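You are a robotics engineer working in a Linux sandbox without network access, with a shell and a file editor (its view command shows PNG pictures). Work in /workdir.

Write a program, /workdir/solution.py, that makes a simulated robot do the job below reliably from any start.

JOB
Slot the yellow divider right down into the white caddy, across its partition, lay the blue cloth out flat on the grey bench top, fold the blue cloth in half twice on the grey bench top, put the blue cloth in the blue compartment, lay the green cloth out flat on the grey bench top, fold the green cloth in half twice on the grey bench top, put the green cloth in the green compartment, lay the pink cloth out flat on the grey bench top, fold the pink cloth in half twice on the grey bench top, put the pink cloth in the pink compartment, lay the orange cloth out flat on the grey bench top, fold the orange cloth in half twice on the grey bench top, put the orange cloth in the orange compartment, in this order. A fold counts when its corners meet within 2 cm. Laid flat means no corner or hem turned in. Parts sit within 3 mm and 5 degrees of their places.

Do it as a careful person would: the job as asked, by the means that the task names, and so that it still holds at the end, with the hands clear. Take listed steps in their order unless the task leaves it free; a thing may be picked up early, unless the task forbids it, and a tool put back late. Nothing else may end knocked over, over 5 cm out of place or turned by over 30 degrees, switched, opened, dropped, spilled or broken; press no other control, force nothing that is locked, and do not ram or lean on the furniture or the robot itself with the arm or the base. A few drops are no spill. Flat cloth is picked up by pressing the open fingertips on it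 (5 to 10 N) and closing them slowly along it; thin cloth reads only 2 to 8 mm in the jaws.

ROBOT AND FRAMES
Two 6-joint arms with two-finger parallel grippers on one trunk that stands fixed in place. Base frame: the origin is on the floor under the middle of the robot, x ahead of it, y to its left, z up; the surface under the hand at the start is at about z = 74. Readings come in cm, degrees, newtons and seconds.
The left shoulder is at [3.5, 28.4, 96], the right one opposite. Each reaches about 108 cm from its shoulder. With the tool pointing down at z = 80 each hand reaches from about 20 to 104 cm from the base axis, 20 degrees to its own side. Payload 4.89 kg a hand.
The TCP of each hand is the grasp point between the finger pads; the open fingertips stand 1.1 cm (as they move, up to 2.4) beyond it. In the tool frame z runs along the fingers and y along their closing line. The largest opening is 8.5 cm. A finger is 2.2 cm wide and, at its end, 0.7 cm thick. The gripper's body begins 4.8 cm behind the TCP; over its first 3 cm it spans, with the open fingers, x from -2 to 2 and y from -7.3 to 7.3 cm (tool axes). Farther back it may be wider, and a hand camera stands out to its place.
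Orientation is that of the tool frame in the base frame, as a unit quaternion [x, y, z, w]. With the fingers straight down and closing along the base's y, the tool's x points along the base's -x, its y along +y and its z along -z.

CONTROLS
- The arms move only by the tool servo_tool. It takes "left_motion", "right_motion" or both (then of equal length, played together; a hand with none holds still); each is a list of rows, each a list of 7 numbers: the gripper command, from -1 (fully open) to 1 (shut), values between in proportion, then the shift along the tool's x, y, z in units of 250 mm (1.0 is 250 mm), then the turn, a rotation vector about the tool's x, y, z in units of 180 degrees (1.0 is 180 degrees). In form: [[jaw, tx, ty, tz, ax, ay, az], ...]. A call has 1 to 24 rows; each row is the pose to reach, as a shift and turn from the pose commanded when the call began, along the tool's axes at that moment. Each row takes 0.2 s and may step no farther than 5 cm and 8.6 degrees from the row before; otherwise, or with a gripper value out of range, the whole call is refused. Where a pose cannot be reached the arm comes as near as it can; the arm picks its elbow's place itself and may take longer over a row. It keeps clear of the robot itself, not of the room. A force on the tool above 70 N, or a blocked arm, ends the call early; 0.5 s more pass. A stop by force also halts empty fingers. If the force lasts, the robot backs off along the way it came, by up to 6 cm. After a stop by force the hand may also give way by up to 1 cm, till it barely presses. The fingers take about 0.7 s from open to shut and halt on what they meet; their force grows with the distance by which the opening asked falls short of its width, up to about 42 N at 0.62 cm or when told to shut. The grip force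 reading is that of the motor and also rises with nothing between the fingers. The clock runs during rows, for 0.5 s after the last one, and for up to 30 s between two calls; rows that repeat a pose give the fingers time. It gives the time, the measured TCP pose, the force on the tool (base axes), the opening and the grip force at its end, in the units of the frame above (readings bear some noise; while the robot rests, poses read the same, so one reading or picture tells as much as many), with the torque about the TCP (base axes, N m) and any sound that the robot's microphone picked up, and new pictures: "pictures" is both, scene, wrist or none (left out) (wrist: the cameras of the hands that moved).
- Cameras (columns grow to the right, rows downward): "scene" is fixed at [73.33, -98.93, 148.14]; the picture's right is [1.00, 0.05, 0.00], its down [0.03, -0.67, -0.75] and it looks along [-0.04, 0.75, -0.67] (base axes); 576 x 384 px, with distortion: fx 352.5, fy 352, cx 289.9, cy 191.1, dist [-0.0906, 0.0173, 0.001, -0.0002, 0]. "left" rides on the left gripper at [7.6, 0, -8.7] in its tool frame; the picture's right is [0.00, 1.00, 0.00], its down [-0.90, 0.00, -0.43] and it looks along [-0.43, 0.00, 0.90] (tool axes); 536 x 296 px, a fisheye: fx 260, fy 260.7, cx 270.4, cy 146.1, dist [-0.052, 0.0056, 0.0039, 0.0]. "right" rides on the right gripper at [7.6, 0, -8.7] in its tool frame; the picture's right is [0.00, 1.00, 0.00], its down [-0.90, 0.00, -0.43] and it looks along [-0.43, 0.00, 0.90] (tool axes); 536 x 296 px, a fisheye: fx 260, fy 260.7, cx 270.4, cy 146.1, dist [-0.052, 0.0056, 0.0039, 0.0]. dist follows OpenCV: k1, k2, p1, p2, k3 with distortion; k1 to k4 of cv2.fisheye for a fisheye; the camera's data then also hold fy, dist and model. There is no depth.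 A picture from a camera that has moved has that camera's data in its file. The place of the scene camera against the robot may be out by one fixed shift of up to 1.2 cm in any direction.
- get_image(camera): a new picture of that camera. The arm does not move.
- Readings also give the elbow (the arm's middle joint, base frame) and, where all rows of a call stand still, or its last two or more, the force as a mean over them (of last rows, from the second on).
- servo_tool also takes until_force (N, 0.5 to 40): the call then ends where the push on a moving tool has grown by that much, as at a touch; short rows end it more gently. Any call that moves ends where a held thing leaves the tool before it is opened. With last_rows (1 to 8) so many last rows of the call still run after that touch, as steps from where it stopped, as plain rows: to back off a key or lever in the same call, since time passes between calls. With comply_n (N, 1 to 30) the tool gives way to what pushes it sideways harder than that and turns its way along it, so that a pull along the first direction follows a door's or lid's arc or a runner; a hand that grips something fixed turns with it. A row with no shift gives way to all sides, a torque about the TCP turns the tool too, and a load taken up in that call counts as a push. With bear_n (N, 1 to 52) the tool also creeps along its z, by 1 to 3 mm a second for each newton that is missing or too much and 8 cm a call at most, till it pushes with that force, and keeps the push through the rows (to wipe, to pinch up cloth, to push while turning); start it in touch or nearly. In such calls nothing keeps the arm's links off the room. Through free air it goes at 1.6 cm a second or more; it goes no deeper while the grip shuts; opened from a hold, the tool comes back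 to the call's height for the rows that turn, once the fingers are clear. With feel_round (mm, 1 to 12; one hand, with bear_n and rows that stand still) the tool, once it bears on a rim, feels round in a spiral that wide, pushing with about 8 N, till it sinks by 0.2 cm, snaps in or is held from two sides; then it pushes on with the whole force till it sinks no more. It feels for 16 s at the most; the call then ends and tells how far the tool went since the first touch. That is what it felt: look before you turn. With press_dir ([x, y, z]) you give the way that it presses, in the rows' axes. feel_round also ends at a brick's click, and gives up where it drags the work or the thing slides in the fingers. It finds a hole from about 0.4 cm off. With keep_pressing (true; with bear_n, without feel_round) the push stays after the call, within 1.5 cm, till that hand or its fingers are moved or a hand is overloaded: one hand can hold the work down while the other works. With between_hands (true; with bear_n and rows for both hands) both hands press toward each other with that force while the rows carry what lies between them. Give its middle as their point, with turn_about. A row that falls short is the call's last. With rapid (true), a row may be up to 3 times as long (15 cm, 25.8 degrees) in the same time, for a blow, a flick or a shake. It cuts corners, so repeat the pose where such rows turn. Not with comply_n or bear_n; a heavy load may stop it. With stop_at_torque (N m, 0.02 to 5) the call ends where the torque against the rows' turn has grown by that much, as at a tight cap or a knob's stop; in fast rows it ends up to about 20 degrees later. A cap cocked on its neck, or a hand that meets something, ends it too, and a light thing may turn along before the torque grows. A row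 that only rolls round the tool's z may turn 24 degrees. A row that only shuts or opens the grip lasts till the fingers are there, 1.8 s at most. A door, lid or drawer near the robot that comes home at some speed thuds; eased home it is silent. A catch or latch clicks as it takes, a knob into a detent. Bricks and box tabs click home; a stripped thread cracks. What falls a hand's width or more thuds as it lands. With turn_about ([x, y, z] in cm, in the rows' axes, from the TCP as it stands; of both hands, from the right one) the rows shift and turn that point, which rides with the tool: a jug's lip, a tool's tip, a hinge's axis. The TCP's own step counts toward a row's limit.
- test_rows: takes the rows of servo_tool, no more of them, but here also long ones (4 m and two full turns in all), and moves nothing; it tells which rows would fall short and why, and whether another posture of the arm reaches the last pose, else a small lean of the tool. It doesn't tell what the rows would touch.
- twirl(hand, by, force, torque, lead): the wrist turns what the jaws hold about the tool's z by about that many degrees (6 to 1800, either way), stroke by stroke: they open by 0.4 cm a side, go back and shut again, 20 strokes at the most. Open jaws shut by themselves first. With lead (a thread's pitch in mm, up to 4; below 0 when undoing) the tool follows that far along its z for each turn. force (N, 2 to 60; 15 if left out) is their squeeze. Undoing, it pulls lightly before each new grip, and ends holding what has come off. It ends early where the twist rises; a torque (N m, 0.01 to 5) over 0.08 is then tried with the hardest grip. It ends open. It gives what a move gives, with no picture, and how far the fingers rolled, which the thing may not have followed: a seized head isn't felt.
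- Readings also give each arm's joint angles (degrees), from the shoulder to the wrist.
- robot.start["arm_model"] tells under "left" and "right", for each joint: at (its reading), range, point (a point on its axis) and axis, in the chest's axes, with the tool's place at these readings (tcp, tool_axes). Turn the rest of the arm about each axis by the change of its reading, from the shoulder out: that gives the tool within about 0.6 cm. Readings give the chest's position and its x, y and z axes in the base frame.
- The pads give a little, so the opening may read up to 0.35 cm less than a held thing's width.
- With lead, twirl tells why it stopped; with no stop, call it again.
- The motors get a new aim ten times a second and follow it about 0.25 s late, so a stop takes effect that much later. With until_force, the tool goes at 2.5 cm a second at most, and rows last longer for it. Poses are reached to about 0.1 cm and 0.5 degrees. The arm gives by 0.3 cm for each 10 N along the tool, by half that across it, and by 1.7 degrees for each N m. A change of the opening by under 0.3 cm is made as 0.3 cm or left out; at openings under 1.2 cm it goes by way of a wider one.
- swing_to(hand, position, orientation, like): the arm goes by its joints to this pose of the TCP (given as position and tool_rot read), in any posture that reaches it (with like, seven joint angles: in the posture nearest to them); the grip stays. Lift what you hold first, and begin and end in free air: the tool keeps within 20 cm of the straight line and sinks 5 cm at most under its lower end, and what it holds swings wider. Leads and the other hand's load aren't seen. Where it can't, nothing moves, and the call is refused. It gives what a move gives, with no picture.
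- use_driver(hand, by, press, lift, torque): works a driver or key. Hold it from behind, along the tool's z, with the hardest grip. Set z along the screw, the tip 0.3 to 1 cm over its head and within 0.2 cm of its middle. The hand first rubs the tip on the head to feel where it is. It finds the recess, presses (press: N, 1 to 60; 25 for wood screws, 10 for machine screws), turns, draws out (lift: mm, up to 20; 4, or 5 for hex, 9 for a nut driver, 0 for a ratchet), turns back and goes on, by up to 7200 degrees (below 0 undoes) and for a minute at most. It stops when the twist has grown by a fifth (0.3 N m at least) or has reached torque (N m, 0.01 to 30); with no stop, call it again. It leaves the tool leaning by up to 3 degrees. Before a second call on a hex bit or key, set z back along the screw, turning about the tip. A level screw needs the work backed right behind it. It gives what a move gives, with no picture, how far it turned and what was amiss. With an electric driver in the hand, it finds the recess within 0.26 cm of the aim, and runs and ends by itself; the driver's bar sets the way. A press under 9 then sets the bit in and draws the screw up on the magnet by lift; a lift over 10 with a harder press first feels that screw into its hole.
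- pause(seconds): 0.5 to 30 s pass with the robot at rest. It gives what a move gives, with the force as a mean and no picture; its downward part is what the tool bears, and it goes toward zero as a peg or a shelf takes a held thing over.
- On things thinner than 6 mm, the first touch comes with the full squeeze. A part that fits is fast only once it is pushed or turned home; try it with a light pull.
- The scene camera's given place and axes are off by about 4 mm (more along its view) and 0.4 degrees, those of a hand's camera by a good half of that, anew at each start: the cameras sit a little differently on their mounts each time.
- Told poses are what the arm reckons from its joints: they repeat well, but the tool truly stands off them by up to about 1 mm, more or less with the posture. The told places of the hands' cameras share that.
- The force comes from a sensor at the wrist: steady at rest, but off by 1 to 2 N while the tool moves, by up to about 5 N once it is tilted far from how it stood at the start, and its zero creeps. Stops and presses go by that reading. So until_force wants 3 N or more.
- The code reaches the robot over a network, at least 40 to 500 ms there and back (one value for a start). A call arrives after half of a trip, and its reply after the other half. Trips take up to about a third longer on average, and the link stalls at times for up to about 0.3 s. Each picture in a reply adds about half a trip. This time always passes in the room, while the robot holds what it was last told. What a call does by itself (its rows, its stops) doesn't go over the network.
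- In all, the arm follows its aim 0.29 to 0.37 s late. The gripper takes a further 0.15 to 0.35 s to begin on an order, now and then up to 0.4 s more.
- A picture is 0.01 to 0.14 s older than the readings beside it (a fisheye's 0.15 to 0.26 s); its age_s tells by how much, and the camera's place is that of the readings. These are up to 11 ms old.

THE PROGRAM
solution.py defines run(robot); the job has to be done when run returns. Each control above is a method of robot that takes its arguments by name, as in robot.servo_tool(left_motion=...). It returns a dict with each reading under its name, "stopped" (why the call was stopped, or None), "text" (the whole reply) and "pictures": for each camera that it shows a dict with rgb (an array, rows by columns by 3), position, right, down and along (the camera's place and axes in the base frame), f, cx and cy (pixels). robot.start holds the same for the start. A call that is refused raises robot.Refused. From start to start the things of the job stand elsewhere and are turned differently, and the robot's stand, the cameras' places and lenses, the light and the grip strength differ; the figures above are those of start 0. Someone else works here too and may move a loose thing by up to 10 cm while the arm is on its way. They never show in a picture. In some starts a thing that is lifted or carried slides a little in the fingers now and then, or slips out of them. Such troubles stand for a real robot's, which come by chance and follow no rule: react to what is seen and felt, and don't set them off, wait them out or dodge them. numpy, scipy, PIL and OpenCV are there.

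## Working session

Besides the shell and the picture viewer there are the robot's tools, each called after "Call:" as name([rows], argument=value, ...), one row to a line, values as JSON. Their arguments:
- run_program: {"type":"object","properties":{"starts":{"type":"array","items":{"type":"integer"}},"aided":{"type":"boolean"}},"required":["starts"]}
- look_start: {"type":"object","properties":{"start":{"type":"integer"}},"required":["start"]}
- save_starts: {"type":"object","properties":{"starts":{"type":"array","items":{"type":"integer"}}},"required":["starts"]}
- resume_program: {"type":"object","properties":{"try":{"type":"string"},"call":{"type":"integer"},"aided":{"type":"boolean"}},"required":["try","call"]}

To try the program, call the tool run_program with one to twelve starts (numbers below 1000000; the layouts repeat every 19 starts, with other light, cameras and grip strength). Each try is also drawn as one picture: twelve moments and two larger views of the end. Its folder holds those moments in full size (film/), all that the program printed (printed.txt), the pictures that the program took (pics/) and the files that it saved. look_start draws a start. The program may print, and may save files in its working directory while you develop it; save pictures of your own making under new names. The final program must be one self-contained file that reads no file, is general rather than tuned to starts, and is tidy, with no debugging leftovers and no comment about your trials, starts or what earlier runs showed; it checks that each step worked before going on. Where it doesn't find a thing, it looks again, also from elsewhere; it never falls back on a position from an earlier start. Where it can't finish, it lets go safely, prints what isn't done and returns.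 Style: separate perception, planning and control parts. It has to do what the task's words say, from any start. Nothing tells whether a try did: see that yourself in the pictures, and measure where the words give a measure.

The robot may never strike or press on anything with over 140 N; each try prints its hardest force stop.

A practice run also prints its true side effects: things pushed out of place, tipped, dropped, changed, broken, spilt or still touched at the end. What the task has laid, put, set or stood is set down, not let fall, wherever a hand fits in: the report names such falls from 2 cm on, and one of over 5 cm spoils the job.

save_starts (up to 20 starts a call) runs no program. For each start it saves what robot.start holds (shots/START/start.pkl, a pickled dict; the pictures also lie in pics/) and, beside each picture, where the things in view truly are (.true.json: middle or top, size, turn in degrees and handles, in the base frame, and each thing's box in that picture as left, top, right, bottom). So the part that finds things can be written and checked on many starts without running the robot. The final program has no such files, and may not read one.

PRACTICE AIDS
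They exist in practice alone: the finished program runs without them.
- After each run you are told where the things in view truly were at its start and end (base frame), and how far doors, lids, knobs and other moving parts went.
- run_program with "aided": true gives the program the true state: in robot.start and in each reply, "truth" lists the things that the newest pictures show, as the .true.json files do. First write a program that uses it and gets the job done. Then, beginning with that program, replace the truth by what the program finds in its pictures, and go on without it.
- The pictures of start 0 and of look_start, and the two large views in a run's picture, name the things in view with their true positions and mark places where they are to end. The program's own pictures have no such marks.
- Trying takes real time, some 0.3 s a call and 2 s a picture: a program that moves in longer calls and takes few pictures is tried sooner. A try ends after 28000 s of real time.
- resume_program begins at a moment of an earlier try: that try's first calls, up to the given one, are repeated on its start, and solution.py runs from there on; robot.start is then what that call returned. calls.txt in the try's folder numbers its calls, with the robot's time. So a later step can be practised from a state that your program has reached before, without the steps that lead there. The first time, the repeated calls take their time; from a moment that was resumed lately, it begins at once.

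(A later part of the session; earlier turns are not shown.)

Call:
run_program(starts=[212,213,216,220,222,225], aided=true)

```text
start 212: the program ran to its end; ended at 299 s after 120 calls; force stops 0; side effects: none; picture: runs/049_start212/film.png
truly, at the start (base frame, cm): yellow divider middle [49.0, -21.0, 77.2], turned -90.0 degrees; blue cloth middle [39.7, 20.2, 75.8], its own corners [[44.8, 21.9, 74.1], [37.1, 24.3, 74.1], [30.1, 11.2, 74.3], [50.0, 14.9, 74.1]], 36% lying open; grey bench top top [55.0, -12.7, 74.0], turned -90.0 degrees; blue compartment top [40.6, -33.6, 74.4], turned -90.0 degrees; green cloth middle [60.5, 28.4, 75.6], its own corners [[64.4, 20.8, 74.1], [68.2, 32.6, 75.7], [51.0, 37.6, 74.1], [49.9, 19.9, 76.7]], 46% lying open; green compartment top [40.6, -50.4, 74.4], turned -90.0 degrees; pink cloth middle [67.0, 11.4, 75.5], its own corners [[63.3, 19.5, 74.1], [63.6, 12.1, 74.1], [72.3, -0.1, 74.1], [75.3, 4.7, 74.8]], 24% lying open; pink compartment top [57.4, -33.6, 74.4], turned -90.0 degrees; orange cloth middle [71.2, -12.5, 75.5], its own corners [[69.2, -3.4, 74.1], [75.4, -11.4, 74.1], [76.0, -22.7, 74.5], [59.4, -9.6, 74.1]], 38% lying open; orange compartment top [57.4, -50.4, 74.4], turned -90.0 degrees; white cloth caddy middle [49.0, -42.0, 76.0], turned -90.0 degrees; divider stand middle [49.0, -21.0, 75.1], turned -90.0 degrees
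truly, at the end (base frame, cm): yellow divider middle [49.3, -20.8, 77.2], turned -92.0 degrees; blue cloth middle [39.7, 20.2, 75.8], its own corners [[44.8, 21.9, 74.1], [37.1, 24.3, 74.1], [30.1, 11.2, 74.3], [50.0, 14.9, 74.1]], 36% lying open; grey bench top top [55.0, -12.7, 74.0], turned -90.0 degrees; blue compartment top [44.5, -32.4, 74.4], turned -95.0 degrees; green cloth middle [60.5, 28.4, 75.6], its own corners [[64.4, 20.8, 74.1], [68.2, 32.6, 75.7], [51.0, 37.6, 74.1], [49.9, 19.9, 76.7]], 46% lying open; green compartment top [43.0, -49.1, 74.4], turned -95.0 degrees; pink cloth middle [67.0, 11.4, 75.5], its own corners [[63.3, 19.5, 74.1], [63.6, 12.1, 74.1], [72.3, -0.1, 74.1], [75.3, 4.7, 74.8]], 24% lying open; pink compartment top [61.2, -33.8, 74.4], turned -95.0 degrees; orange cloth middle [71.2, -12.5, 75.5], its own corners [[69.2, -3.4, 74.1], [75.4, -11.4, 74.1], [76.0, -22.7, 74.5], [59.5, -9.5, 74.1]], 38% lying open; orange compartment top [59.8, -50.6, 74.4], turned -95.0 degrees; white cloth caddy middle [52.1, -41.5, 76.0], turned -95.0 degrees; divider stand middle [49.0, -21.0, 75.1], turned -92.0 degrees

start 213: the program ran to its end; ended at 976 s after 398 calls; force stops 0; side effects: none; picture: runs/049_start213/film.png
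truly, at the start (base frame, cm): yellow divider middle [54.0, -21.0, 77.2], turned -90.0 degrees; blue cloth middle [44.7, 20.2, 75.8], its own corners [[49.8, 21.9, 74.1], [42.1, 24.3, 74.1], [35.1, 11.2, 74.3], [55.0, 14.9, 74.1]], 36% lying open; grey bench top top [60.0, -12.7, 74.0], turned -90.0 degrees; blue compartment top [45.6, -33.6, 74.4], turned -90.0 degrees; green cloth middle [64.0, 30.7, 75.8], its own corners [[67.1, 31.2, 74.1], [64.9, 24.2, 74.1], [69.5, 27.5, 77.5], [69.0, 39.3, 74.1]], 23% lying open; green compartment top [45.6, -50.4, 74.4], turned -90.0 degrees; pink cloth middle [78.2, 12.8, 75.4], its own corners [[73.9, 19.5, 74.1], [71.7, 11.4, 74.1], [84.6, 2.1, 74.1], [87.1, 7.4, 74.5]], 29% lying open; pink compartment top [62.4, -33.6, 74.4], turned -90.0 degrees; orange cloth middle [76.2, -12.5, 75.5], its own corners [[74.2, -3.4, 74.1], [80.4, -11.4, 74.1], [81.0, -22.7, 74.5], [64.4, -9.6, 74.1]], 38% lying open; orange compartment top [62.4, -50.4, 74.4], turned -90.0 degrees; white cloth caddy middle [54.0, -42.0, 76.0], turned -90.0 degrees; divider stand middle [54.0, -21.0, 75.1], turned -90.0 degrees
truly, at the end (base frame, cm): yellow divider middle [54.1, -41.9, 77.0], turned -90.0 degrees; blue cloth middle [46.1, -33.9, 74.9], its own corners [[51.9, -28.0, 75.3], [51.9, -27.6, 74.9], [51.1, -26.8, 74.8], [52.3, -27.9, 75.0]], 27% lying open; grey bench top top [60.0, -12.7, 74.0], turned -90.0 degrees; blue compartment top [45.7, -33.5, 74.4], turned -90.0 degrees; green cloth middle [45.5, -49.9, 74.9], its own corners [[39.7, -56.5, 74.9], [39.8, -56.3, 74.7], [39.9, -56.3, 74.6], [40.8, -54.9, 76.5]], 26% lying open; green compartment top [45.6, -50.3, 74.4], turned -90.0 degrees; pink cloth middle [43.9, 8.2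, 74.8], its own corners [[38.1, 20.5, 74.1], [36.1, 18.7, 74.7], [36.8, -5.6, 74.1], [51.4, 3.0, 74.1]], 52% lying open; pink compartment top [62.5, -33.5, 74.4], turned -90.0 degrees; orange cloth middle [76.2, -12.5, 75.5], its own corners [[74.2, -3.4, 74.1], [80.4, -11.4, 74.1], [81.0, -22.7, 74.5], [64.5, -9.5, 74.1]], 38% lying open; orange compartment top [62.4, -50.3, 74.4], turned -90.0 degrees

start 216: the program ran to its end; ended at 981 s after 386 calls; force stops 0; side effects: none; picture: runs/049_start216/film.png
truly, at the start (base frame, cm): yellow divider middle [69.0, -21.0, 77.2], turned -90.0 degrees; blue cloth middle [59.8, 20.2, 75.8], its own corners [[64.8, 21.9, 74.1], [57.1, 24.3, 74.1], [50.1, 11.2, 74.3], [70.0, 14.9, 74.1]], 36% lying open; grey bench top top [75.0, -12.7, 74.0], turned -90.0 degrees; blue compartment top [60.6, -33.6, 74.4], turned -90.0 degrees; green cloth middle [78.9, 31.6, 75.9], its own corners [[82.5, 31.7, 74.1], [79.4, 25.6, 77.6], [84.2, 27.3, 76.5], [82.5, 41.9, 74.1]], 23% lying open; green compartment top [60.6, -50.4, 74.4], turned -90.0 degrees; pink cloth middle [89.5, 9.6, 75.3], its own corners [[85.5, 15.8, 74.3], [85.7, 7.3, 74.1], [94.9, -1.4, 74.1], [100.4, 7.4, 74.3]], 29% lying open; pink compartment top [77.4, -33.6, 74.4], turned -90.0 degrees; orange cloth middle [91.2, -12.5, 75.5], its own corners [[89.2, -3.5, 74.1], [95.4, -11.4, 74.1], [96.0, -22.7, 74.5], [79.4, -9.6, 74.1]], 38% lying open; orange compartment top [77.4, -50.4, 74.4], turned -90.0 degrees; white cloth caddy middle [69.0, -42.0, 76.0], turned -90.0 degrees; divider stand middle [69.0, -21.0, 75.1], turned -90.0 degrees
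truly, at the end (base frame, cm): yellow divider middle [69.1, -42.0, 77.0], turned -90.0 degrees; blue cloth middle [60.7, -32.7, 74.9], its own corners [[54.7, -26.3, 74.9], [55.8, -27.5, 76.0], [55.0, -28.0, 75.9], [55.1, -26.0, 74.5]], 26% lying open; grey bench top top [75.0, -12.7, 74.0], turned -90.0 degrees; blue compartment top [60.7, -33.5, 74.4], turned -90.0 degrees; green cloth middle [59.5, -51.1, 74.9], its own corners [[54.5, -57.9, 75.8], [54.3, -55.8, 75.6], [53.8, -57.7, 74.5], [53.7, -57.6, 74.6]], 26% lying open; green compartment top [60.6, -50.3, 74.4], turned -90.0 degrees; pink cloth middle [63.7, 5.5, 74.3], its own corners [[75.7, -6.7, 75.2], [74.1, 16.5, 74.1], [55.4, 17.7, 75.7], [55.2, -5.6, 76.3]], 87% lying open; pink compartment top [77.5, -33.6, 74.4], turned -90.0 degrees; orange cloth middle [91.2, -12.5, 75.5], its own corners [[89.2, -3.5, 74.1], [95.4, -11.4, 74.1], [96.0, -22.7, 74.5], [79.5, -9.6, 74.1]], 38% lying open; orange compartment top [77.4, -50.4, 74.4], turned -90.0 degrees

start 220: the program ran to its end; ended at 1021 s after 393 calls; force stops 0; side effects: none; picture: runs/049_start220/film.png
truly, at the start (base frame, cm): yellow divider middle [64.0, -26.0, 77.2], turned -90.0 degrees; blue cloth middle [54.7, 15.2, 75.8], its own corners [[59.8, 16.9, 74.1], [52.1, 19.4, 74.1], [45.1, 6.2, 74.3], [65.0, 9.9, 74.1]], 36% lying open; grey bench top top [70.0, -17.7, 74.0], turned -90.0 degrees; blue compartment top [55.6, -38.6, 74.4], turned -90.0 degrees; green cloth middle [74.5, 26.7, 75.8], its own corners [[77.3, 26.2, 74.1], [75.3, 19.3, 74.4], [79.8, 23.8, 78.0], [75.1, 38.8, 74.1]], 23% lying open; green compartment top [55.6, -55.4, 74.4], turned -90.0 degrees; pink cloth middle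 [85.3, 7.6, 75.2], its own corners [[81.3, 14.0, 74.1], [80.4, 6.9, 74.1], [90.2, -4.0, 74.1], [94.1, 2.7, 75.3]], 25% lying open; pink compartment top [72.4, -38.6, 74.4], turned -90.0 degrees; orange cloth middle [86.2, -17.5, 75.5], its own corners [[84.2, -8.4, 74.1], [90.4, -16.4, 74.1], [91.0, -27.7, 74.5], [74.4, -14.6, 74.1]], 38% lying open; orange compartment top [72.4, -55.4, 74.4], turned -90.0 degrees; divider stand middle [64.0, -26.0, 75.1], turned -90.0 degrees; white cloth caddy middle [64.0, -47.0, 76.0], turned -90.0 degrees
truly, at the end (base frame, cm): yellow divider middle [64.1, -47.1, 77.0], turned -90.0 degrees; blue cloth middle [55.7, -38.6, 74.8], its own corners [[49.8, -32.8, 75.5], [49.9, -32.4, 74.9], [49.4, -32.7, 74.8], [49.6, -32.7, 75.4]], 27% lying open; grey bench top top [70.0, -17.7, 74.0], turned -90.0 degrees; blue compartment top [55.6, -38.7, 74.4], turned -90.0 degrees; green cloth middle [55.5, -55.2, 74.9], its own corners [[50.0, -61.7, 75.0], [49.7, -61.8, 74.9], [49.9, -62.1, 74.5], [50.3, -60.8, 75.6]], 26% lying open; green compartment top [55.6, -55.5, 74.4], turned -90.0 degrees; pink cloth middle [60.4, -3.7, 74.2], its own corners [[72.7, 8.5, 74.5], [70.3, -14.9, 75.0], [48.0, -12.7, 74.1], [47.3, 8.2, 74.5]], 88% lying open; pink compartment top [72.4, -38.7, 74.4], turned -90.0 degrees; orange cloth middle [86.2, -17.5, 75.5], its own corners [[84.2, -8.4, 74.1], [90.4, -16.4, 74.1], [91.0, -27.7, 74.5], [74.5, -14.5, 74.1]], 38% lying open; orange compartment top [72.4, -55.5, 74.4], turned -90.0 degrees

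start 222: the program ran to its end; ended at 1050 s after 346 calls; force stops 0; side effects: none; picture: runs/049_start222/film.png
truly, at the start (base frame, cm): yellow divider middle [69.0, -16.0, 77.2], turned -90.0 degrees; blue cloth middle [59.7, 25.2, 75.8], its own corners [[64.8, 26.9, 74.1], [57.1, 29.4, 74.1], [50.1, 16.2, 74.3], [70.0, 19.9, 74.1]], 36% lying open; grey bench top top [75.0, -7.7, 74.0], turned -90.0 degrees; blue compartment top [60.6, -28.6, 74.4], turned -90.0 degrees; green cloth middle [78.7, 36.3, 75.7], its own corners [[82.2, 36.0, 74.1], [80.5, 29.7, 74.4], [83.6, 34.7, 79.4], [82.6, 47.0, 74.1]], 27% lying open; green compartment top [60.6, -45.4, 74.4], turned -90.0 degrees; pink cloth middle [92.3, 18.5, 75.3], its own corners [[86.2, 22.8, 74.3], [85.2, 16.6, 74.1], [100.9, 10.0, 74.1], [101.8, 12.9, 74.2]], 27% lying open; pink compartment top [77.4, -28.6, 74.4], turned -90.0 degrees; orange cloth middle [91.2, -7.5, 75.5], its own corners [[89.2, 1.6, 74.1], [95.4, -6.4, 74.1], [96.0, -17.7, 74.5], [79.4, -4.6, 74.1]], 38% lying open; orange compartment top [77.4, -45.4, 74.4], turned -90.0 degrees; white cloth caddy middle [69.0, -37.0, 76.0], turned -90.0 degrees; divider stand middle [69.0, -16.0, 75.1], turned -90.0 degrees
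truly, at the end (base frame, cm): yellow divider middle [69.1, -36.8, 77.0], turned -90.0 degrees; blue cloth middle [65.5, 21.7, 74.5], its own corners [[66.6, 38.8, 75.0], [63.4, 22.4, 74.7], [71.4, 5.5, 75.6], [54.8, 21.4, 74.1]], 52% lying open; grey bench top top [75.0, -7.7, 74.0], turned -90.0 degrees; blue compartment top [60.7, -28.4, 74.4], turned -90.0 degrees; green cloth middle [78.7, 36.2, 75.6], its own corners [[82.2, 36.0, 74.1], [80.6, 29.6, 74.4], [83.6, 34.7, 79.3], [82.6, 47.0, 74.1]], 27% lying open; green compartment top [60.6, -45.2, 74.4], turned -90.0 degrees; pink cloth middle [92.3, 18.5, 75.3], its own corners [[86.2, 22.8, 74.3], [85.2, 16.6, 74.1], [100.9, 10.0, 74.1], [101.8, 12.9, 74.2]], 27% lying open; pink compartment top [77.5, -28.4, 74.4], turned -90.0 degrees; orange cloth middle [91.2, -7.5, 75.5], its own corners [[89.2, 1.6, 74.1], [95.4, -6.4, 74.1], [96.0, -17.7, 74.5], [79.5, -4.5, 74.1]], 38% lying open; orange compartment top [77.4, -45.2, 74.4], turned -90.0 degrees

start 225: the program ran to its end; ended at 1001 s after 418 calls; force stops 0; side effects: none; picture: runs/049_start225/film.png
truly, at the start (base frame, cm): yellow divider middle [54.0, -16.0, 77.2], turned -90.0 degrees; blue cloth middle [44.8, 25.2, 75.8], its own corners [[49.8, 26.9, 74.1], [42.1, 29.3, 74.1], [35.1, 16.2, 74.3], [55.0, 19.9, 74.1]], 36% lying open; grey bench top top [60.0, -7.7, 74.0], turned -90.0 degrees; blue compartment top [45.6, -28.6, 74.4], turned -90.0 degrees; green cloth middle [69.7, 35.1, 75.7], its own corners [[73.0, 35.0, 74.1], [71.3, 28.5, 74.1], [75.4, 33.3, 77.3], [72.6, 45.4, 74.1]], 24% lying open; green compartment top [45.6, -45.4, 74.4], turned -90.0 degrees; pink cloth middle [70.9, 17.4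, 75.5], its own corners [[66.1, 22.8, 74.2], [63.7, 16.3, 74.1], [79.0, 7.0, 74.1], [68.7, 19.6, 78.0]], 24% lying open; pink compartment top [62.4, -28.6, 74.4], turned -90.0 degrees; orange cloth middle [76.2, -7.5, 75.5], its own corners [[74.2, 1.5, 74.1], [80.4, -6.4, 74.1], [81.0, -17.7, 74.5], [64.4, -4.6, 74.1]], 38% lying open; orange compartment top [62.4, -45.4, 74.4], turned -90.0 degrees; divider stand middle [54.0, -16.0, 75.1], turned -90.0 degrees; white cloth caddy middle [54.0, -37.0, 76.0], turned -90.0 degrees
truly, at the end (base frame, cm): yellow divider middle [54.1, -37.2, 77.0], turned -90.0 degrees; blue cloth middle [45.8, -29.5, 74.8], its own corners [[51.6, -23.4, 75.4], [51.9, -23.7, 74.8], [51.8, -23.6, 75.0], [51.2, -22.5, 74.9]], 27% lying open; grey bench top top [60.0, -7.7, 74.0], turned -90.0 degrees; blue compartment top [45.7, -28.8, 74.4], turned -90.0 degrees; green cloth middle [44.1, -45.2, 75.4], its own corners [[40.7, -51.3, 76.3], [40.5, -51.7, 76.1], [40.1, -52.3, 75.6], [41.1, -51.6, 75.4]], 25% lying open; green compartment top [45.6, -45.6, 74.4], turned -90.0 degrees; pink cloth middle [62.7, -28.7, 74.8], its own corners [[56.5, -23.4, 75.2], [56.1, -22.9, 74.9], [56.1, -22.7, 74.6], [56.8, -22.6, 74.5]], 27% lying open; pink compartment top [62.5, -28.8, 74.4], turned -90.0 degrees; orange cloth middle [36.6, 5.9, 74.4], its own corners [[30.7, -0.6, 73.5], [31.1, -0.1, 74.0], [31.1, 0.0, 74.2], [30.9, -0.1, 73.4]], 27% lying open; orange compartment top [62.4, -45.6, 74.4], turned -90.0 degrees; divider stand middle [54.0, -16.3, 75.1], turned -90.0 degrees
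```

```bash
cd /workdir; python3 fs.py 049
```

```text
212 SLOT 1.93 62.8 !it has not found its slot. SLOT 1.88 137.7 !it has not found its slot. SLOT 1.04 214.9 !it has not found its slot. !the pictures of a thing disagree. !the pictures of a thing disagree. !Giving up: the divider would not go home. !Not done: slotting the divider into the caddy; laying out, folding and putting away the bl t 298.5
213 SLOT 0.16 58.0 
  B@87 .36 [2] u2.41 d u-0.63(25.0,35.6) away [2] F1#67=1.4 E0.35 > 52/15 F2#84=1.6 E0.25 > 54/0 STOW#105=1.6 top2.4 E-1.10 
  G@249 .22 [2] .62 [2] .67 [2] .74 d u0.96 s u1.77 [2] u2.75 d u-0.61(25.4,35.7) toward [2] F1#179=0.7 E-0.60 > 52/15 F2#201=1.8 E-0.24 > 54/8 STOW#222=1.9 top2.5 E-1.00 
  P@537 .28 [2] .5 [2] !the fingers hold nothing. .5 [2] .55 [2] !the fingers hold nothing. .53 [2] .63 [2] u2.22 d u1.56 s u0.64 s u0.92 d u0.03(23.4,33.7) s u0.06(23.9,33.8) [2] u1.94 d u0.21(23.7,33.8) s u0.19(23.8,33.8) s u0.19(23.9,34.0) s u0.20(23.9,34.0) [2] u1.95 d u-0.07(24.2,34.3) away [2] F1#372=1.6 E0.66 !first fold don't meet. .49 [2] .52 [2] .53 STOP t 976.4
216 SLOT 0.16 57.4 
  B@89 .36 [2] u-0.30(24.3,35.3) d u-0.53(25.0,35.6) toward [2] F1#67=0.7 E-0.09 > 60/0 F2#83=1.4 E0.28 > 60/0 STOW#102=2.0 top2.4 E-0.62 
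  G@247 .23 [1] .23 [2] .48 [1] .36 [2] .71 [2] u3.77 d u-0.10(24.5,35.1) s u-0.25(24.7,35.2) away [2] F1#181=1.2 E-0.44 > 60/0 F2#197=1.4 E-0.29 > 60/0 STOW#216=2.1 top2.7 E-0.56 
  P@554 .29 [1] .31 [2] .7 [2] u3.00 d u2.01 s u1.45 s u1.25 s u2.47 [2] u1.75 d u0.34(23.7,33.4) s u0.39(23.8,33.5) s u-0.08(23.3,33.7) toward [2] F1#312=4.1 E4.24 !first fold don't meet. .52 [1] .42 [2] !the fingers hold nothing. .41 [2] !the fingers hold nothing. .41 [2] .71 [2] .73 [2] .7 [2] u2.35 STOP t 981.3
220 SLOT 0.13 60.7 
  B@89 .38 [2] u0.17(24.3,34.5) d u-0.33(24.7,35.1) away [2] F1#65=0.6 E-0.48 > 60/0 F2#82=0.5 E-0.37 > > 60/0 STOW#106=0.6 top1.9 E-1.10 
  G@272 .22 [2] .36 [2] !the fingers hold nothing. .39 [2] !the fingers hold nothing. .38 [2] !the fingers hold nothing. .37 [1] .35 [2] u2.41 d u-0.20(24.7,35.2) toward [2] F1#181=0.8 E-0.25 > > 60/0 F2#203=0.7 E-0.26 > 60/0 STOW#222=1.4 top2.0 E-1.01 
  P@570 .24 [2] .73 [2] u1.65 d u-0.42(24.8,35.2) away [2] F1#263=2.4 E1.24 !first fold don't meet. .5 [2] !the fingers hold nothing. .49 [2] .42 [2] u4.69 d u-0.25(24.5,34.6) away [2] F1#313=2.7 E1.46 !first fold don't meet. .5 [2] .51 [2] .57 [2] !the fingers hold nothing. .58 [2] .72 [2] u2.19 d u1.87 s u1.81 s u0.79 s u2.06 STOP t 1021.1
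222 SLOT 0.09 67.9 
  B@103 .36 [1] .62 [1] .4 [1] .4 [1] !the fingers hold nothing. .39 [1] .47 [1] .47 [1] !the fingers hold nothing. .47 [1] .34 [1] .38 [1] .36 [1] .33 [1] .33 [1] .33 [1] .39 [1] .38 [1] .34 [1] .38 [1] .29 [1] .39 [1] .36 [1] .29 [1] .42 [1] .33 [1] .34 [1] .28 [1] .33 [1] !the fingers hold nothing. .34 [1] .43 [1] .5 STOP t 1048.8
225 SLOT 0.13 58.7 
  B@88 .36 [2] u-0.19(24.1,34.9) d u-0.13(23.9,35.1) s u-0.39(24.5,35.6) away [2] F1#72=0.6 E-0.50 > 52/15 F2#89=0.8 E-0.34 > 54/0 STOW#110=1.4 top2.1 E-1.10 
  G@263 .23 [2] .55 [2] .53 [2] .64 [2] .64 [2] .73 d u2.60 s u0.98 s u0.79 s u0.76 [2] u2.33 d u-0.62(25.2,35.3) toward [2] F1#217=1.4 E0.35 > > 52/15 F2#239=1.1 E-0.40 > 54/0 STOW#262=1.2 top3.3 E-0.53 
  P@626 .28 [2] !the fingers hold nothing. .29 [2] .59 [2] u3.44 d u-0.10(24.9,35.1) s u-0.45(24.9,35.0) away [2] F1#316=1.0 E-0.05 > 52/15 F2#333=0.9 E-0.13 > 54/0 STOW#356=0.9 top1.8 E-0.96 
  O@853 .38 [2] u0.80 d u-0.22(24.6,35.0) toward [2] F1#387=0.7 E0.33 > > 52/15 F2#409=0.8 E-0.27 > STOP t 1000.9
```

```bash
cd /workdir; cut -c1-260 runs/049_start212/log.txt | sed -n 1,135p
```

```text
  #1 do>see_divider>survey>look scene
  #2 3s t=3.6 survey>see_caddy>look_down>look_from | l [46.03, 50.02, 104.01] F[-0.75, 0.52, -0.02] w8.51 g0.1 | r [53.15, -41.57, 105.76] F[-1.36, 0.41, -0.53] w8.51 g0.0
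  #3 survey>see_caddy>look_down>look_from>look right
  #4 7s t=8.1 do>see_divider>survey>look_from | r [48.78, -30.04, 95.12] F[-0.15, 0.97, -0.01] w8.51 g0.0
  #5 do>see_divider>survey>look_from>look right
  #6 11s t=12.5 do>see_divider>survey>look_from | r [53.23, -41.74, 83.28] F[0.2, -0.5, -1.3] w8.51 g0.0
  #7 do>see_divider>survey>look_from>look right
  #8 15s t=17.0 do>see_divider>survey>look_from | r [48.63, -49.58, 93.19] F[-1.14, -1.12, 0.55] w8.51 g0.1
  #9 do>see_divider>survey>look_from>look right
  #10 18s t=20.6 do>see_divider>survey>look_from | r [48.65, -16.52, 96.41] F[-0.52, 1.13, 0.18] w8.51 g0.2
  #11 do>see_divider>survey>look_from>look right
  #12 22s t=25.4 survey>feel>travel>follow | r [40.64, -33.68, 78.02] F[-0.3, 0.1, 0.2] w0.0 g18.3
  #13 24s t=27.8 do>see_divider>survey>feel | r [40.64, -33.67, 76.8] F[-0.2, 0.4, 0.1] w0.0 g16.7 >> ["stopped in row 8 (right hand): the force on the tool changed by as much as was asked; the commanded pose now lies on the row's line, as far along as the too
  #14 25s t=29.3 do>see_divider>survey>feel | r [40.63, -33.67, 76.79] F[-1.16, 0.3, 4.44] w0.0 g16.5
  #15 29s t=32.5 do>carry_in>look_from | r [47.16, -20.93, 83.24] F[-0.29, 0.87, -0.15] w2.97 g0.1
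  #16 do>carry_in>look_from>look right
  #17 32s t=35.6 do>carry_in>take>follow | r [47.18, -20.97, 79.59] F[-1.0, -0.1, 0.4] w2.97 g0.1
  #18 34s t=38.3 do>carry_in>take>shut | r [47.18, -20.97, 79.59] F[-0.9, -0.09, 0.39] w0.4 g22.7
  #19 38s t=42.3 do>carry_in>carry>follow | r [46.99, -42.08, 84.65] F[-0.6, -0.3, 0.2] w0.4 g22.5
  #20 do>carry_in>look right
  L1.00
  L1.00
  L0.42
  L0.47
  #21 45s t=48.6 do>carry_in>slot | r [47.32, -41.74, 82.69] F[-0.5, 0.3, 0.2] w0.4 g22.1
  #22 52s t=54.3 do>carry_in>slot | r [47.7, -42.12, 82.11] F[-2.3, -1.4, 0.3] w0.4 g23.1
  #23 58s t=60.0 do>carry_in>slot | r [47.24, -41.95, 81.24] F[-0.3, -0.5, 2.8] w0.4 g22.4
  #24 61s t=62.8 do>carry_in>slot | r [47.53, -41.99, 81.22] F[-0.5, 0.5, 1.4] w0.4 g22.4 >> ["stopped in row 10 (right hand): the force on the tool changed by as much as was asked; the commanded pose now lies on the row's line, as far along as the tool got"]
VAR SLOT 1.93 62.8
  #25 64s t=66.8 carry_in>put_back>carry>follow | r [47.06, -21.0, 86.5] F[-0.5, 0.2, -0.1] w0.4 g21.8
  #26 69s t=71.3 do>carry_in>put_back | r [47.19, -20.96, 79.62] F[-0.2, 0.1, 2.2] w0.4 g22.4
  #27 71s t=73.0 do>carry_in>open | r [47.18, -20.96, 79.54] F[-0.39, 0.13, 0.87] w2.99 g0.0
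The divider needs another go: it has not found its slot.
  #28 74s t=76.2 feel_in_slot>see_caddy>look_down>look_from | r [54.2, -42.08, 105.67] F[-1.22, -0.72, -0.12] w8.47 g0.0
  #29 feel_in_slot>see_caddy>look_down>look_from>look right
FELT None
TRUE yellow divider [49.0, -21.0, 77.2] -90.0 0
  #30 do>see_divider>survey>look scene
  #31 77s t=79.2 survey>see_caddy>look_down>look_from | r [53.53, -41.0, 105.67] F[-0.76, 0.04, -0.25] w8.47 g0.1
  #32 survey>see_caddy>look_down>look_from>look right
  #33 81s t=83.8 do>see_divider>survey>look_from | r [49.31, -29.67, 95.03] F[-0.23, 1.09, -0.41] w8.47 g0.1
  #34 do>see_divider>survey>look_from>look right
  #35 85s t=88.2 do>see_divider>survey>look_from | r [53.76, -41.36, 83.3] F[-0.4, 0.1, -0.6] w8.47 g0.1
  #36 do>see_divider>survey>look_from>look right
  #37 89s t=92.6 do>see_divider>survey>look_from | r [49.13, -49.24, 92.96] F[-1.23, -1.6, 0.54] w8.47 g0.0
  #38 do>see_divider>survey>look_from>look right
  #39 92s t=96.2 do>see_divider>survey>look_from | r [49.32, -16.15, 96.39] F[-0.86, 0.66, 0.01] w8.47 g0.0
  #40 do>see_divider>survey>look_from>look right
  #41 96s t=101.1 survey>feel>travel>follow | r [41.05, -32.84, 77.97] F[-0.7, 0.9, 0.0] w0.0 g21.6
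  #42 99s t=103.4 do>see_divider>survey>feel | r [41.08, -32.83, 76.79] F[-0.2, 0.2, 1.5] w0.0 g20.6 >> ["stopped in row 7 (right hand): the force on the tool changed by as much as was asked; the commanded pose now lies on the row's line, as far along as the t
  #43 100s t=104.9 do>see_divider>survey>feel | r [41.06, -32.83, 76.78] F[-1.2, 0.19, 2.99] w0.0 g16.2
  #44 103s t=108.1 do>carry_in>look_from | r [47.11, -20.9, 83.53] F[-0.41, -0.25, 0.34] w3.04 g0.0
  #45 do>carry_in>look_from>look right
  #46 107s t=111.1 do>carry_in>take>follow | r [47.1, -20.98, 79.61] F[-0.3, -0.6, 0.2] w3.04 g0.0
  #47 108s t=113.4 do>carry_in>take>shut | r [47.1, -20.98, 79.61] F[-0.43, -0.68, 0.11] w0.4 g22.4
  #48 112s t=117.3 do>carry_in>carry>follow | r [47.22, -41.36, 84.77] F[-0.8, -0.4, -0.7] w0.4 g22.5
  #49 do>carry_in>look right
  L1.00
  L1.00
  L0.42
  L0.47
  #50 119s t=123.5 do>carry_in>slot | r [47.67, -41.21, 82.65] F[-1.2, -0.8, -0.5] w0.4 g22.0
  #51 126s t=129.3 do>carry_in>slot | r [48.01, -41.52, 82.12] F[-0.3, -2.0, -0.7] w0.4 g22.5
  #52 132s t=135.0 do>carry_in>slot | r [47.52, -41.29, 81.25] F[-1.2, 0.3, 5.7] w0.4 g21.6
  #53 135s t=137.7 do>carry_in>slot | r [47.75, -41.38, 81.16] F[-0.9, -0.5, 0.7] w0.4 g22.3 >> ["stopped in row 9 (right hand): the force on the tool changed by as much as was asked; the commanded pose now lies on the row's line, as far along as the tool got"
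VAR SLOT 1.88 137.7
  #54 139s t=141.7 carry_in>put_back>carry>follow | r [47.1, -20.94, 86.67] F[-1.2, -0.5, -0.2] w0.4 g22.1
  #55 145s t=146.1 do>carry_in>put_back | r [47.16, -21.01, 80.61] F[-1.0, -0.5, 2.9] w0.4 g22.3 >> ["stopped in row 18 (right hand): the force on the tool changed by as much as was asked; the commanded pose now lies on the row's line, as far along as the tool
  #56 147s t=148.1 do>carry_in>open | r [47.15, -21.01, 80.61] F[-0.99, -0.94, 1.48] w2.99 g0.1
The divider needs another go: it has not found its slot.
  #57 149s t=151.2 feel_in_slot>see_caddy>look_down>look_from | r [54.43, -41.42, 105.66] F[-1.12, -0.84, 0.18] w8.51 g0.1
  #58 feel_in_slot>see_caddy>look_down>look_from>look right
FELT None
TRUE yellow divider [49.0, -21.0, 78.1] -89.0 5
  #59 do>see_divider>survey>look scene
  #60 153s t=154.3 survey>see_caddy>look_down>look_from | r [53.92, -40.47, 105.63] F[-0.58, -0.87, -0.52] w8.51 g0.0
  #61 survey>see_caddy>look_down>look_from>look right
  #62 156s t=158.8 do>see_divider>survey>look_from | r [49.62, -29.13, 95.01] F[0.06, 0.76, 0.19] w8.51 g0.0
  #63 do>see_divider>survey>look_from>look right
  #64 160s t=163.2 do>see_divider>survey>look_from | r [54.23, -40.84, 83.27] F[-0.7, -0.2, -0.7] w8.51 g0.0
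  #65 do>see_divider>survey>look_from>look right
  #66 164s t=167.6 do>see_divider>survey>look_from | r [49.63, -48.64, 93.05] F[-1.53, -1.28, 0.86] w8.51 g0.1
  #67 do>see_divider>survey>look_from>look right
  #68 167s t=171.2 do>see_divider>survey>look_from | r [49.82, -15.62, 96.29] F[-0.67, 0.55, -0.28] w8.51 g0.1
  #69 do>see_divider>survey>look_from>look right
  #70 171s t=176.1 survey>feel>travel>follow | r [41.75, -32.09, 77.94] F[-0.6, -0.2, 0.1] w0.0 g21.1
  #71 173s t=178.4 do>see_divider>survey>feel | r [41.76, -32.09, 76.79] F[-1.1, 0.0, 0.4] w0.0 g21.3 >> ["stopped in row 7 (right hand): the force on the tool changed by as much as was asked; the commanded pose now lies on the row's line, as far along as the 
  #72 174s t=179.9 do>see_divider>survey>feel | r [41.76, -32.09, 76.79] F[-1.82, 0.17, 3.74] w0.0 g16.2
  #73 177s t=183.2 do>carry_in>look_from | r [45.04, -20.71, 84.24] F[-0.46, 0.66, 0.57] w2.99 g0.1
  #74 do>carry_in>look_from>look right
  #75 180s t=186.2 do>carry_in>take>follow | r [44.98, -20.78, 80.45] F[-1.2, -1.3, 1.2] w2.99 g0.1
  #76 183s t=189.0 do>carry_in>take>shut | r [44.97, -20.78, 80.46] F[-0.87, -0.69, 0.69] w0.4 g22.5
  #77 187s t=192.9 do>carry_in>carry>follow | r [47.58, -40.68, 84.76] F[-2.9, 1.5, 0.7] w0.4 g22.3
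  #78 do>carry_in>look right
  L0.93
  L0.93
  L0.15
  L0.20
  #79 195s t=199.2 do>carry_in>slot | r [48.07, -40.61, 82.72] F[-3.2, -1.4, 0.5] w0.4 g22.6
  #80 203s t=204.9 do>carry_in>slot | r [48.4, -40.97, 82.04] F[-1.1, 0.4, -0.6] w0.4 g22.0
  #81 208s t=210.6 do>carry_in>slot | r [47.96, -40.79, 81.1] F[-0.2, -0.6, 0.8] w0.4 g22.6
  #82 213s t=214.9 do>carry_in>slot | r [48.07, -40.8, 80.33] F[-1.0, 0.0, 2.1] w0.4 g22.1 >> ["stopped in row 17 (right hand): the force on the tool changed by as much as was asked; the commanded pose now lies on the row's line, as far along as the tool got"]
VAR SLOT 1.04 214.9
  #83 217s t=219.1 carry_in>put_back>carry>follow | r [45.08, -20.75, 87.33] F[-1.1, 0.1, -0.1] w0.4 g22.3
  #84 221s t=223.6 do>carry_in>put_back | r [45.04, -20.72, 80.43] F[-0.8, -0.8, 0.2] w0.4 g22.3
  #85 223s t=225.3 do>carry_in>open | r [45.04, -20.72, 80.44] F[-0.88, -0.96, 0.11] w2.99 g0.0
The divider needs another go: it has not found its slot.
  #86 225s t=228.5 feel_in_slot>see_caddy>look_down>look_from | r [54.96, -40.74, 105.7] F[-1.03, -0.5, 0.65] w8.51 g0.1
  #87 feel_in_slot>see_caddy>look_down>look_from>look right
FELT None
TRUE yellow divider [49.3, -20.8, 77.2] -92.0 4
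  #88 do>see_divider>survey>look scene
  #89 229s t=231.6 survey>see_caddy>look_down>look_from | r [56.29, -41.03, 105.68] F[-0.67, -0.21, -0.33] w8.51 g0.0
  #90 survey>see_caddy>look_down>look_from>look right
  #91 233s t=236.2 do>see_divider>survey>look_from | r [51.92, -29.65, 95.11] F[-0.42, 0.84, 0.36] w8.51 g0.0
  #92 do>see_divider>survey>look_from>look right
  #93 236s t=240.6 do>see_divider>survey>look_from | r [56.65, -41.46, 83.23] F[-1.0, -0.2, -0.2] w8.51 g0.0
  #94 do>see_divider>survey>look_from>look right
  #95 240s t=245.1 do>see_divider>survey>look_from | r [52.03, -49.22, 93.07] F[-0.58, -1.14, 0.87] w8.51 g0.0
  #96 do>see_divider>survey>look_from>look right
  #97 243s t=248.7 do>see_divider>survey>look_from | r [51.84, -16.2, 96.49] F[-0.59, 0.59, 0.41] w8.51 g0.0
  #98 do>see_divider>survey>look_from>look right
  #99 247s t=253.6 survey>feel>travel>follow | r [44.5, -32.44, 77.95] F[-0.8, -0.4, 0.9] w0.0 g21.0
  #100 249s t=255.7 do>see_divider>survey>feel | r [44.44, -32.39, 76.8] F[-0.4, 0.1, 1.2] w0.0 g21.1 >> ["stopped in row 7 (right hand): the force on the tool changed by as much as was asked; the commanded pose now lies on the row's line, as far along as the 
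  #101 251s t=257.3 do>see_divider>survey>feel | r [44.43, -32.39, 76.79] F[-1.49, -0.15, 4.26] w0.0 g16.2
The divider needs another go: the pictures of a thing disagree.
  #102 256s t=262.0 feel_in_slot>see_caddy>look_down>look_from | r [57.23, -41.38, 105.57] F[-0.87, -0.43, 0.46] w8.51 g0.1
  #103 feel_in_slot>see_caddy>look_down>look_from>look right
FELT None
TRUE yellow divider [49.3, -20.8, 77.2] -92.0 4
  #104 do>see_divider>survey>look scene
  #105 260s t=265.2 survey>see_caddy>look_down>look_from | r [56.33, -41.02, 105.63] F[-0.26, -0.1, -0.07] w8.51 g0.0
  #106 survey>see_caddy>look_down>look_from>look right
  #107 264s t=269.8 do>see_divider>survey>look_from | r [52.08, -29.6, 95.06] F[0.21, 0.31, -0.11] w8.51 g0.2
  #108 do>see_divider>survey>look_from>look right
```

```bash
cd /workdir; cat src/p1_percep.py
```

```text
# ======================================================================================
# Perception
# ======================================================================================

# Hue, hue tolerance, least saturation and least brightness of each colour, with the bench balanced to white.
COLOURS = {"blue": (222, 17, 0.3, 0.42), "green": (135, 35, 0.17, 0.17), "pink": (336, 22, 0.17, 0.25),
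           "orange": (17, 13, 0.33, 0.3), "yellow": (43, 11, 0.38, 0.17)}


class View:
    """One picture together with the model of its camera."""

    def __init__(self, picture, tint, mount_error=None):
        self.data = picture
        self.place(np.zeros(6) if mount_error is None else mount_error)
        rgb = picture["rgb"].astype(np.float32) / np.float32(tint)
        hsv = cv2.cvtColor(cv2.GaussianBlur(rgb, (0, 0), 1.0), cv2.COLOR_RGB2HSV)
        grey = hsv[..., 2][hsv[..., 1] < 0.12]
        self.rgb = rgb / np.float32(max(np.percentile(grey, 90), 40.0) if grey.size else 180.0)

    @staticmethod
    def tint_of(picture):
        """The camera's colour cast, taken from the bright colourless surfaces."""
        rgb = cv2.GaussianBlur(picture["rgb"].astype(np.float32), (0, 0), 1.5).reshape(-1, 3)
        pale = rgb[(np.ptp(rgb, axis=1) < 0.28 * rgb.max(1)) & (rgb.max(1) < 250)]
        bright = pale[pale.sum(1) >= np.percentile(pale.sum(1), 80)]
        return np.median(bright / bright.mean(1, keepdims=True), axis=0)

    def place(self, mount_error):
        """Sets the camera's pose: the told one, shifted and turned in the camera's own axes."""
        axes = np.array([self.data[key] for key in ("right", "down", "along")], float)
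        self.position = np.asarray(self.data["position"], float) + mount_error[:3] @ axes
        self.axes = Rotation.from_rotvec(mount_error[3:], degrees=True).as_matrix() @ axes

    def project(self, points):
        d = self.data
        k = d["dist"]
        q = (np.asarray(points, float) - self.position) @ self.axes.T
        radius = np.hypot(q[..., 0], q[..., 1]) + 1e-9
        angle = np.arctan2(radius, q[..., 2])
        if d["model"] == "fisheye":
            bent = angle * np.polyval([k[3], k[2], k[1], k[0], 1], angle ** 2)
        else:
            plain = np.tan(np.minimum(angle, 1.2))
            bent = plain * np.polyval([k[4], k[1], k[0], 1], plain ** 2)
        return q[..., :2] * (bent / radius)[..., None] * [d["f"], d["fy"]] + [d["cx"], d["cy"]]

    def sees(self, pixels, margin=2):
        rows, columns = self.rgb.shape[:2]
        inside = np.all((pixels >= margin) & (pixels <= [columns - 1 - margin, rows - 1 - margin]), -1)
        if self.data["model"] == "fisheye":
            inside &= norm(pixels - [self.data["cx"], self.data["cy"]]) < columns / 2 - 8
        return inside

    def behind_fingers(self, pixels):
        """Which pixels of a hand's camera the wide open fingers cover."""
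        u, v = np.moveaxis((pixels - [self.data["cx"], self.data["cy"]]) / self.data["f"], -1, 0)
        covered = (v > 0.5) | (v > 0.13) & (abs(u) > 0.28) & (abs(u) < 0.25 + 1.8 * v)
        return covered & (self.data["model"] == "fisheye")

    def sample(self, pixels):
        pixels = pixels.astype(np.float32)
        return cv2.remap(self.rgb, pixels[..., 0], pixels[..., 1], cv2.INTER_LINEAR)

    def share_of(self, colour, points):
        """How many of the points that are in view show a colour."""
        pixels = self.project(points)
        pixels = pixels[self.sees(pixels)]
        return has_colour(cv2.cvtColor(self.sample(pixels[None]), cv2.COLOR_RGB2HSV), colour).mean() if len(pixels) else 0


def has_colour(hsv, colour):
    hue, tolerance, saturation, brightness = COLOURS[colour]
    return (abs(wrap(hsv[..., 0] - hue)) < tolerance) & (hsv[..., 1] > saturation) & (hsv[..., 2] > brightness)


class TopView:
    """A picture redrawn on a level plane; the first index runs along x, the second along y."""

    def __init__(self, view, z, centre, half, cell):
        self.cell = cell
        self.origin = np.asarray(centre, float)[:2] - half
        steps = np.arange(int(round(2 * half / cell)) + 1) * cell
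        self.xy = self.origin + np.stack(np.meshgrid(steps, steps, indexing="ij"), -1)
        pixels = view.project(at_height(self.xy, z))
        self.seen = view.sees(pixels) & ~view.behind_fingers(pixels)
        self.rgb = cv2.GaussianBlur(view.sample(pixels), (0, 0), 0.8) * view.sees(pixels)[..., None]
        self.hsv = cv2.cvtColor(self.rgb, cv2.COLOR_RGB2HSV)

    def mask(self, colour):
        return has_colour(self.hsv, colour)

    def read(self, layer, points):
        index = np.moveaxis((np.asarray(points) - self.origin) / self.cell, -1, 0)
        return ndimage.map_coordinates(layer.astype(np.float32), index, order=1)

    def filled(self, polygon):
        points = np.round((polygon - self.origin) / self.cell).astype(np.int32)[:, ::-1]
        return cv2.fillPoly(np.zeros(self.seen.shape, np.uint8), [points.copy()], 1) > 0

    def outlines(self, mask, least_area):
        """The outlines of a mask's patches in the base frame: anticlockwise, the largest first."""
        contours, _ = cv2.findContours(mask.astype(np.uint8), cv2.RETR_EXTERNAL, cv2.CHAIN_APPROX_NONE)
        found = [self.origin + c[:, 0, ::-1] * self.cell for c in contours
                 if cv2.contourArea(c) * self.cell ** 2 >= least_area]
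        return sorted((p if area(p) > 0 else p[::-1] for p in found), key=area, reverse=True)


def area(polygon):
    return float(cross(polygon, np.roll(polygon, -1, 0)).sum() / 2)


def centroid(polygon):
    following = np.roll(polygon, -1, 0)
    return ((polygon + following) * cross(polygon, following)[:, None]).sum(0) / (6 * area(polygon))


def bounding_box(points):
    """Middle, yaw of the long side, length and width of the smallest rectangle round the points."""
    centre, (a, b), yaw = cv2.minAreaRect(np.asarray(points, np.float32))
    return np.array(centre), (yaw if a >= b else yaw + 90), max(a, b), min(a, b)


def depth_inside(polygon, point):
    return cv2.pointPolygonTest(np.asarray(polygon, np.float32), (float(point[0]), float(point[1])), True)


# ---- the caddy and the divider ---------------------------------------------------------

@dataclass
class Placed:
    """Where a rigid thing is: its reference point, its turn about the vertical and how far its x axis dips."""
    position: np.ndarray
    yaw: float
    dip: float = 0.0

    def to_base(self, points):
        return self.position + np.asarray(points, float) @ turn("ZY", [self.yaw, self.dip]).T

    def to_own(self, points):
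        return (np.asarray(points, float) - self.position) @ turn("ZY", [self.yaw, self.dip])


def spot_caddy(view, bench_z):
    """Finds the caddy roughly from the pattern of its labels; the position is that of its floor."""
    top = TopView(view, bench_z + CADDY_FLOOR, (65, 0), 90, 0.4)
    patches = []
    for colour in LABELS:
        for outline in top.outlines(top.mask(colour), 70):
            middle, _, length, width = bounding_box(outline)
            if 10 < length < 17.5 and width > 8:
                patches.append((colour, middle))
    for count in (4, 3):
        for chosen in itertools.combinations(patches, count):
            if len({colour for colour, _ in chosen}) < count:
                continue
            model = np.array([LABELS[colour] for colour, _ in chosen])
            seen = np.array([middle for _, middle in chosen])
            a, b = model - model.mean(0), seen - seen.mean(0)
            yaw = heading([(a * b).sum(), cross(a, b).sum()])
            offsets = seen - model @ turn("z", yaw)[:2, :2].T
            if norm(offsets - offsets.mean(0)).max() < 2.0:
                return Placed(at_height(offsets.mean(0), bench_z + CADDY_FLOOR), yaw)
    return None


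def find_edges(view, points, outward, colour, reach, by_colour):
    """Looks across the expected rim of a coloured thing for the place where it borders on grey.

    Gives which of the points have such an edge, the edges' pixels and their normals in the picture.
    """
    pixels = view.project(points)
    steps = np.arange(-reach - 4, reach + 4.01, 0.25)
    along = np.array([-1.0, 0.0, 1.0])[:, None, None, None] * leftward(outward)[:, None]
    grid = pixels[:, None] + steps[:, None] * outward[:, None] + along
    rgb = np.mean([view.sample(g) for g in grid], axis=0)
    hsv = cv2.cvtColor(rgb, cv2.COLOR_RGB2HSV)
    coloured = has_colour(hsv, colour)
    grey = (hsv[..., 1] < 0.2) & (hsv[..., 2] > 0.35)
    signal = rgb[..., 1] - rgb[..., 2] if by_colour else -rgb[..., 1]
    found, edges = [], []
    for i in np.flatnonzero(view.sees(grid[1]).all(1)):
        ends = 16 + np.flatnonzero(coloured[i, 16:-17] & ~coloured[i, 17:-16])
        if len(ends) == 0:
            continue
        k = ends[-1]
        if coloured[i, k - 15:k - 3].all() and grey[i, k + 10:k + 16].all():
            inner, outer = signal[i, k - 15:k - 9].mean(), signal[i, k + 10:k + 16].mean()
            if inner - outer > 0.08:
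                covered = (signal[i, k - 9:k + 10] - outer) / (inner - outer)
                found.append(i)
                edges.append(pixels[i] + (steps[k - 9] + 0.25 * (covered.sum() - 0.5)) * outward[i])
    return np.array(found, int), np.reshape(edges, (-1, 2)), outward[found]


def rim_edges(view, placed, rim, colour, reach, by_colour=False):
    """Edge measurements along a closed rim that is given by its corners in a thing's own frame."""
    points, tangents = [], []
    for a, b in zip(rim, np.roll(rim, -1, 0)):
        for t in np.arange(0.7, norm(b - a) - 0.6, 0.5):
            points.append(a + t * unit(b - a))
            tangents.append(unit(b - a))
    points = np.array(points)
    pixels = view.project(placed.to_base(points))
    outward = leftward(unit(view.project(placed.to_base(points + 0.1 * np.array(tangents))) - pixels))
    outward *= -np.sign(area(view.project(placed.to_base(rim))))
    found, edges, normals = find_edges(view, placed.to_base(points), outward, colour, reach, by_colour)
    return view, points[found], edges, normals


def fit_edges(measure, placed, leeway, reaches, least, calibrated=()):
    """Fits a thing's pose to edges that are measured ever closer to where they are expected.

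    'leeway' tells how far each of the pose's numbers may be out. The error of the camera's mount is fitted too
    for the views in 'calibrated'. Gives the pose and that error.
    """
    first = np.r_[placed.position, placed.yaw, placed.dip, 0.0, np.zeros(6 if calibrated else 0)]
    leeway = np.r_[leeway, 1.0, [0.3] * (len(first) - 6)]

    def misfit(x):
        for view in calibrated:
            view.place(x[6:])
        pixels = np.concatenate([((view.project(Placed(x[:3], *x[3:5]).to_base(points)) - edges) * normals).sum(1)
                                 for view, points, edges, normals in measurements]) + x[5]
        return np.r_[np.arcsinh(2 * pixels) / 2, 0.3 * (x - first) / leeway]

    best = first
    for reach in reaches:
        measurements = measure(Placed(best[:3], *best[3:5]), reach)
        if sum(len(measurement[1]) for measurement in measurements) < least:
            raise Trouble("a thing is not where it was expected")
        best = least_squares(misfit, best).x
    if np.percentile(abs(misfit(best)), 85) > 0.9:
        raise Trouble("the pictures of a thing disagree")
    return Placed(best[:3], *best[3:5]), best[6:]


def on_label(colour, side):
    """The corners of a square about a label's middle, in the caddy's frame."""
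    return at_height(rectangle(LABELS[colour], 0, side, side), 0)


def measure_caddy(views, caddy, colours=CLOTHS, calibrate=False, height_leeway=0.001):
    """Fits the edges of some labels. Gives the caddy's pose and, if asked, the camera's error on its mount."""
    def measure(placed, reach):
        return [rim_edges(view, placed, on_label(colour, LABEL_SIDE), colour, reach)
                for view in views for colour in colours]

    return fit_edges(measure, caddy, [50, 50, height_leeway, 50, 0.001], (14, 5, 2), 40 * len(views),
                     views if calibrate else ())


def label_in_place(view, caddy, colour):
    return view.share_of(colour, caddy.to_base(along_sides(on_label(colour, LABEL_SIDE - 1.6), 10))) > 0.76


def label_covered(view, caddy, colour):
    """Whether a cloth of the label's own colour hides its lettering."""
    points = np.vstack([along_sides(on_label(colour, side), 10) for side in (1, 3, 5, 7)])
    return view.share_of(colour, caddy.to_base(points)) > 0.96


DIVIDER_ENDS = np.array([[-13.0, 0.0, 0.0], [13.0, 0.0, 0.0]])
BOX_CORNERS = np.array(list(itertools.product((-0.5, 0.5), repeat=3)))


def spot_divider(view, top_z):
    """Finds the upright divider roughly; the position is that of its middle."""
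    top = TopView(view, top_z, view.position, 70, 0.15)
    yellow = cv2.morphologyEx(top.mask("yellow").astype(np.uint8), cv2.MORPH_OPEN, np.ones((3, 3), np.uint8))
    for outline in top.outlines(yellow, 8):
        middle, yaw, length, width = bounding_box(outline)
        away = leftward(direction(yaw))
        away *= np.sign(away @ (middle - view.position[:2]))
        crest = outline[(outline - middle) @ away > width / 2 - 0.8]
        span = (crest - middle) @ direction(yaw)
        if abs(np.ptp(span) - DIVIDER_SIZE[0]) < 2.5:
            middle = middle + away * (width - DIVIDER_SIZE[1]) / 2 + direction(yaw) * (span.max() + span.min()) / 2
            return Placed(at_height(middle, top_z - DIVIDER_SIZE[2] / 2), yaw)
    return None


def divider_in_place(view, divider):
    crest = np.linspace(*DIVIDER_ENDS, 40) + [0, 0, DIVIDER_SIZE[2] / 2]
    return max(view.share_of("yellow", divider.to_base(crest + [0, aside, 0])) for aside in (-0.3, 0, 0.3)) > 0.6


def measure_divider(views, divider, leeway=(5, 5, 1, 10, 0.001), reaches=(8, 3)):
    """Fits the divider's silhouette."""
    corners = BOX_CORNERS * DIVIDER_SIZE

    def measure(placed, reach):
        measurements = []
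        for view in views:
            rays = (placed.to_base(corners) - view.position) @ view.axes.T
            hull = cv2.convexHull(np.float32(rays[:, :2] / rays[:, 2:]), returnPoints=False)[:, 0]
            measurements.append(rim_edges(view, placed, corners[hull], "yellow", reach, by_colour=True))
        return measurements

    return fit_edges(measure, divider, leeway, reaches, 30)[0]
```

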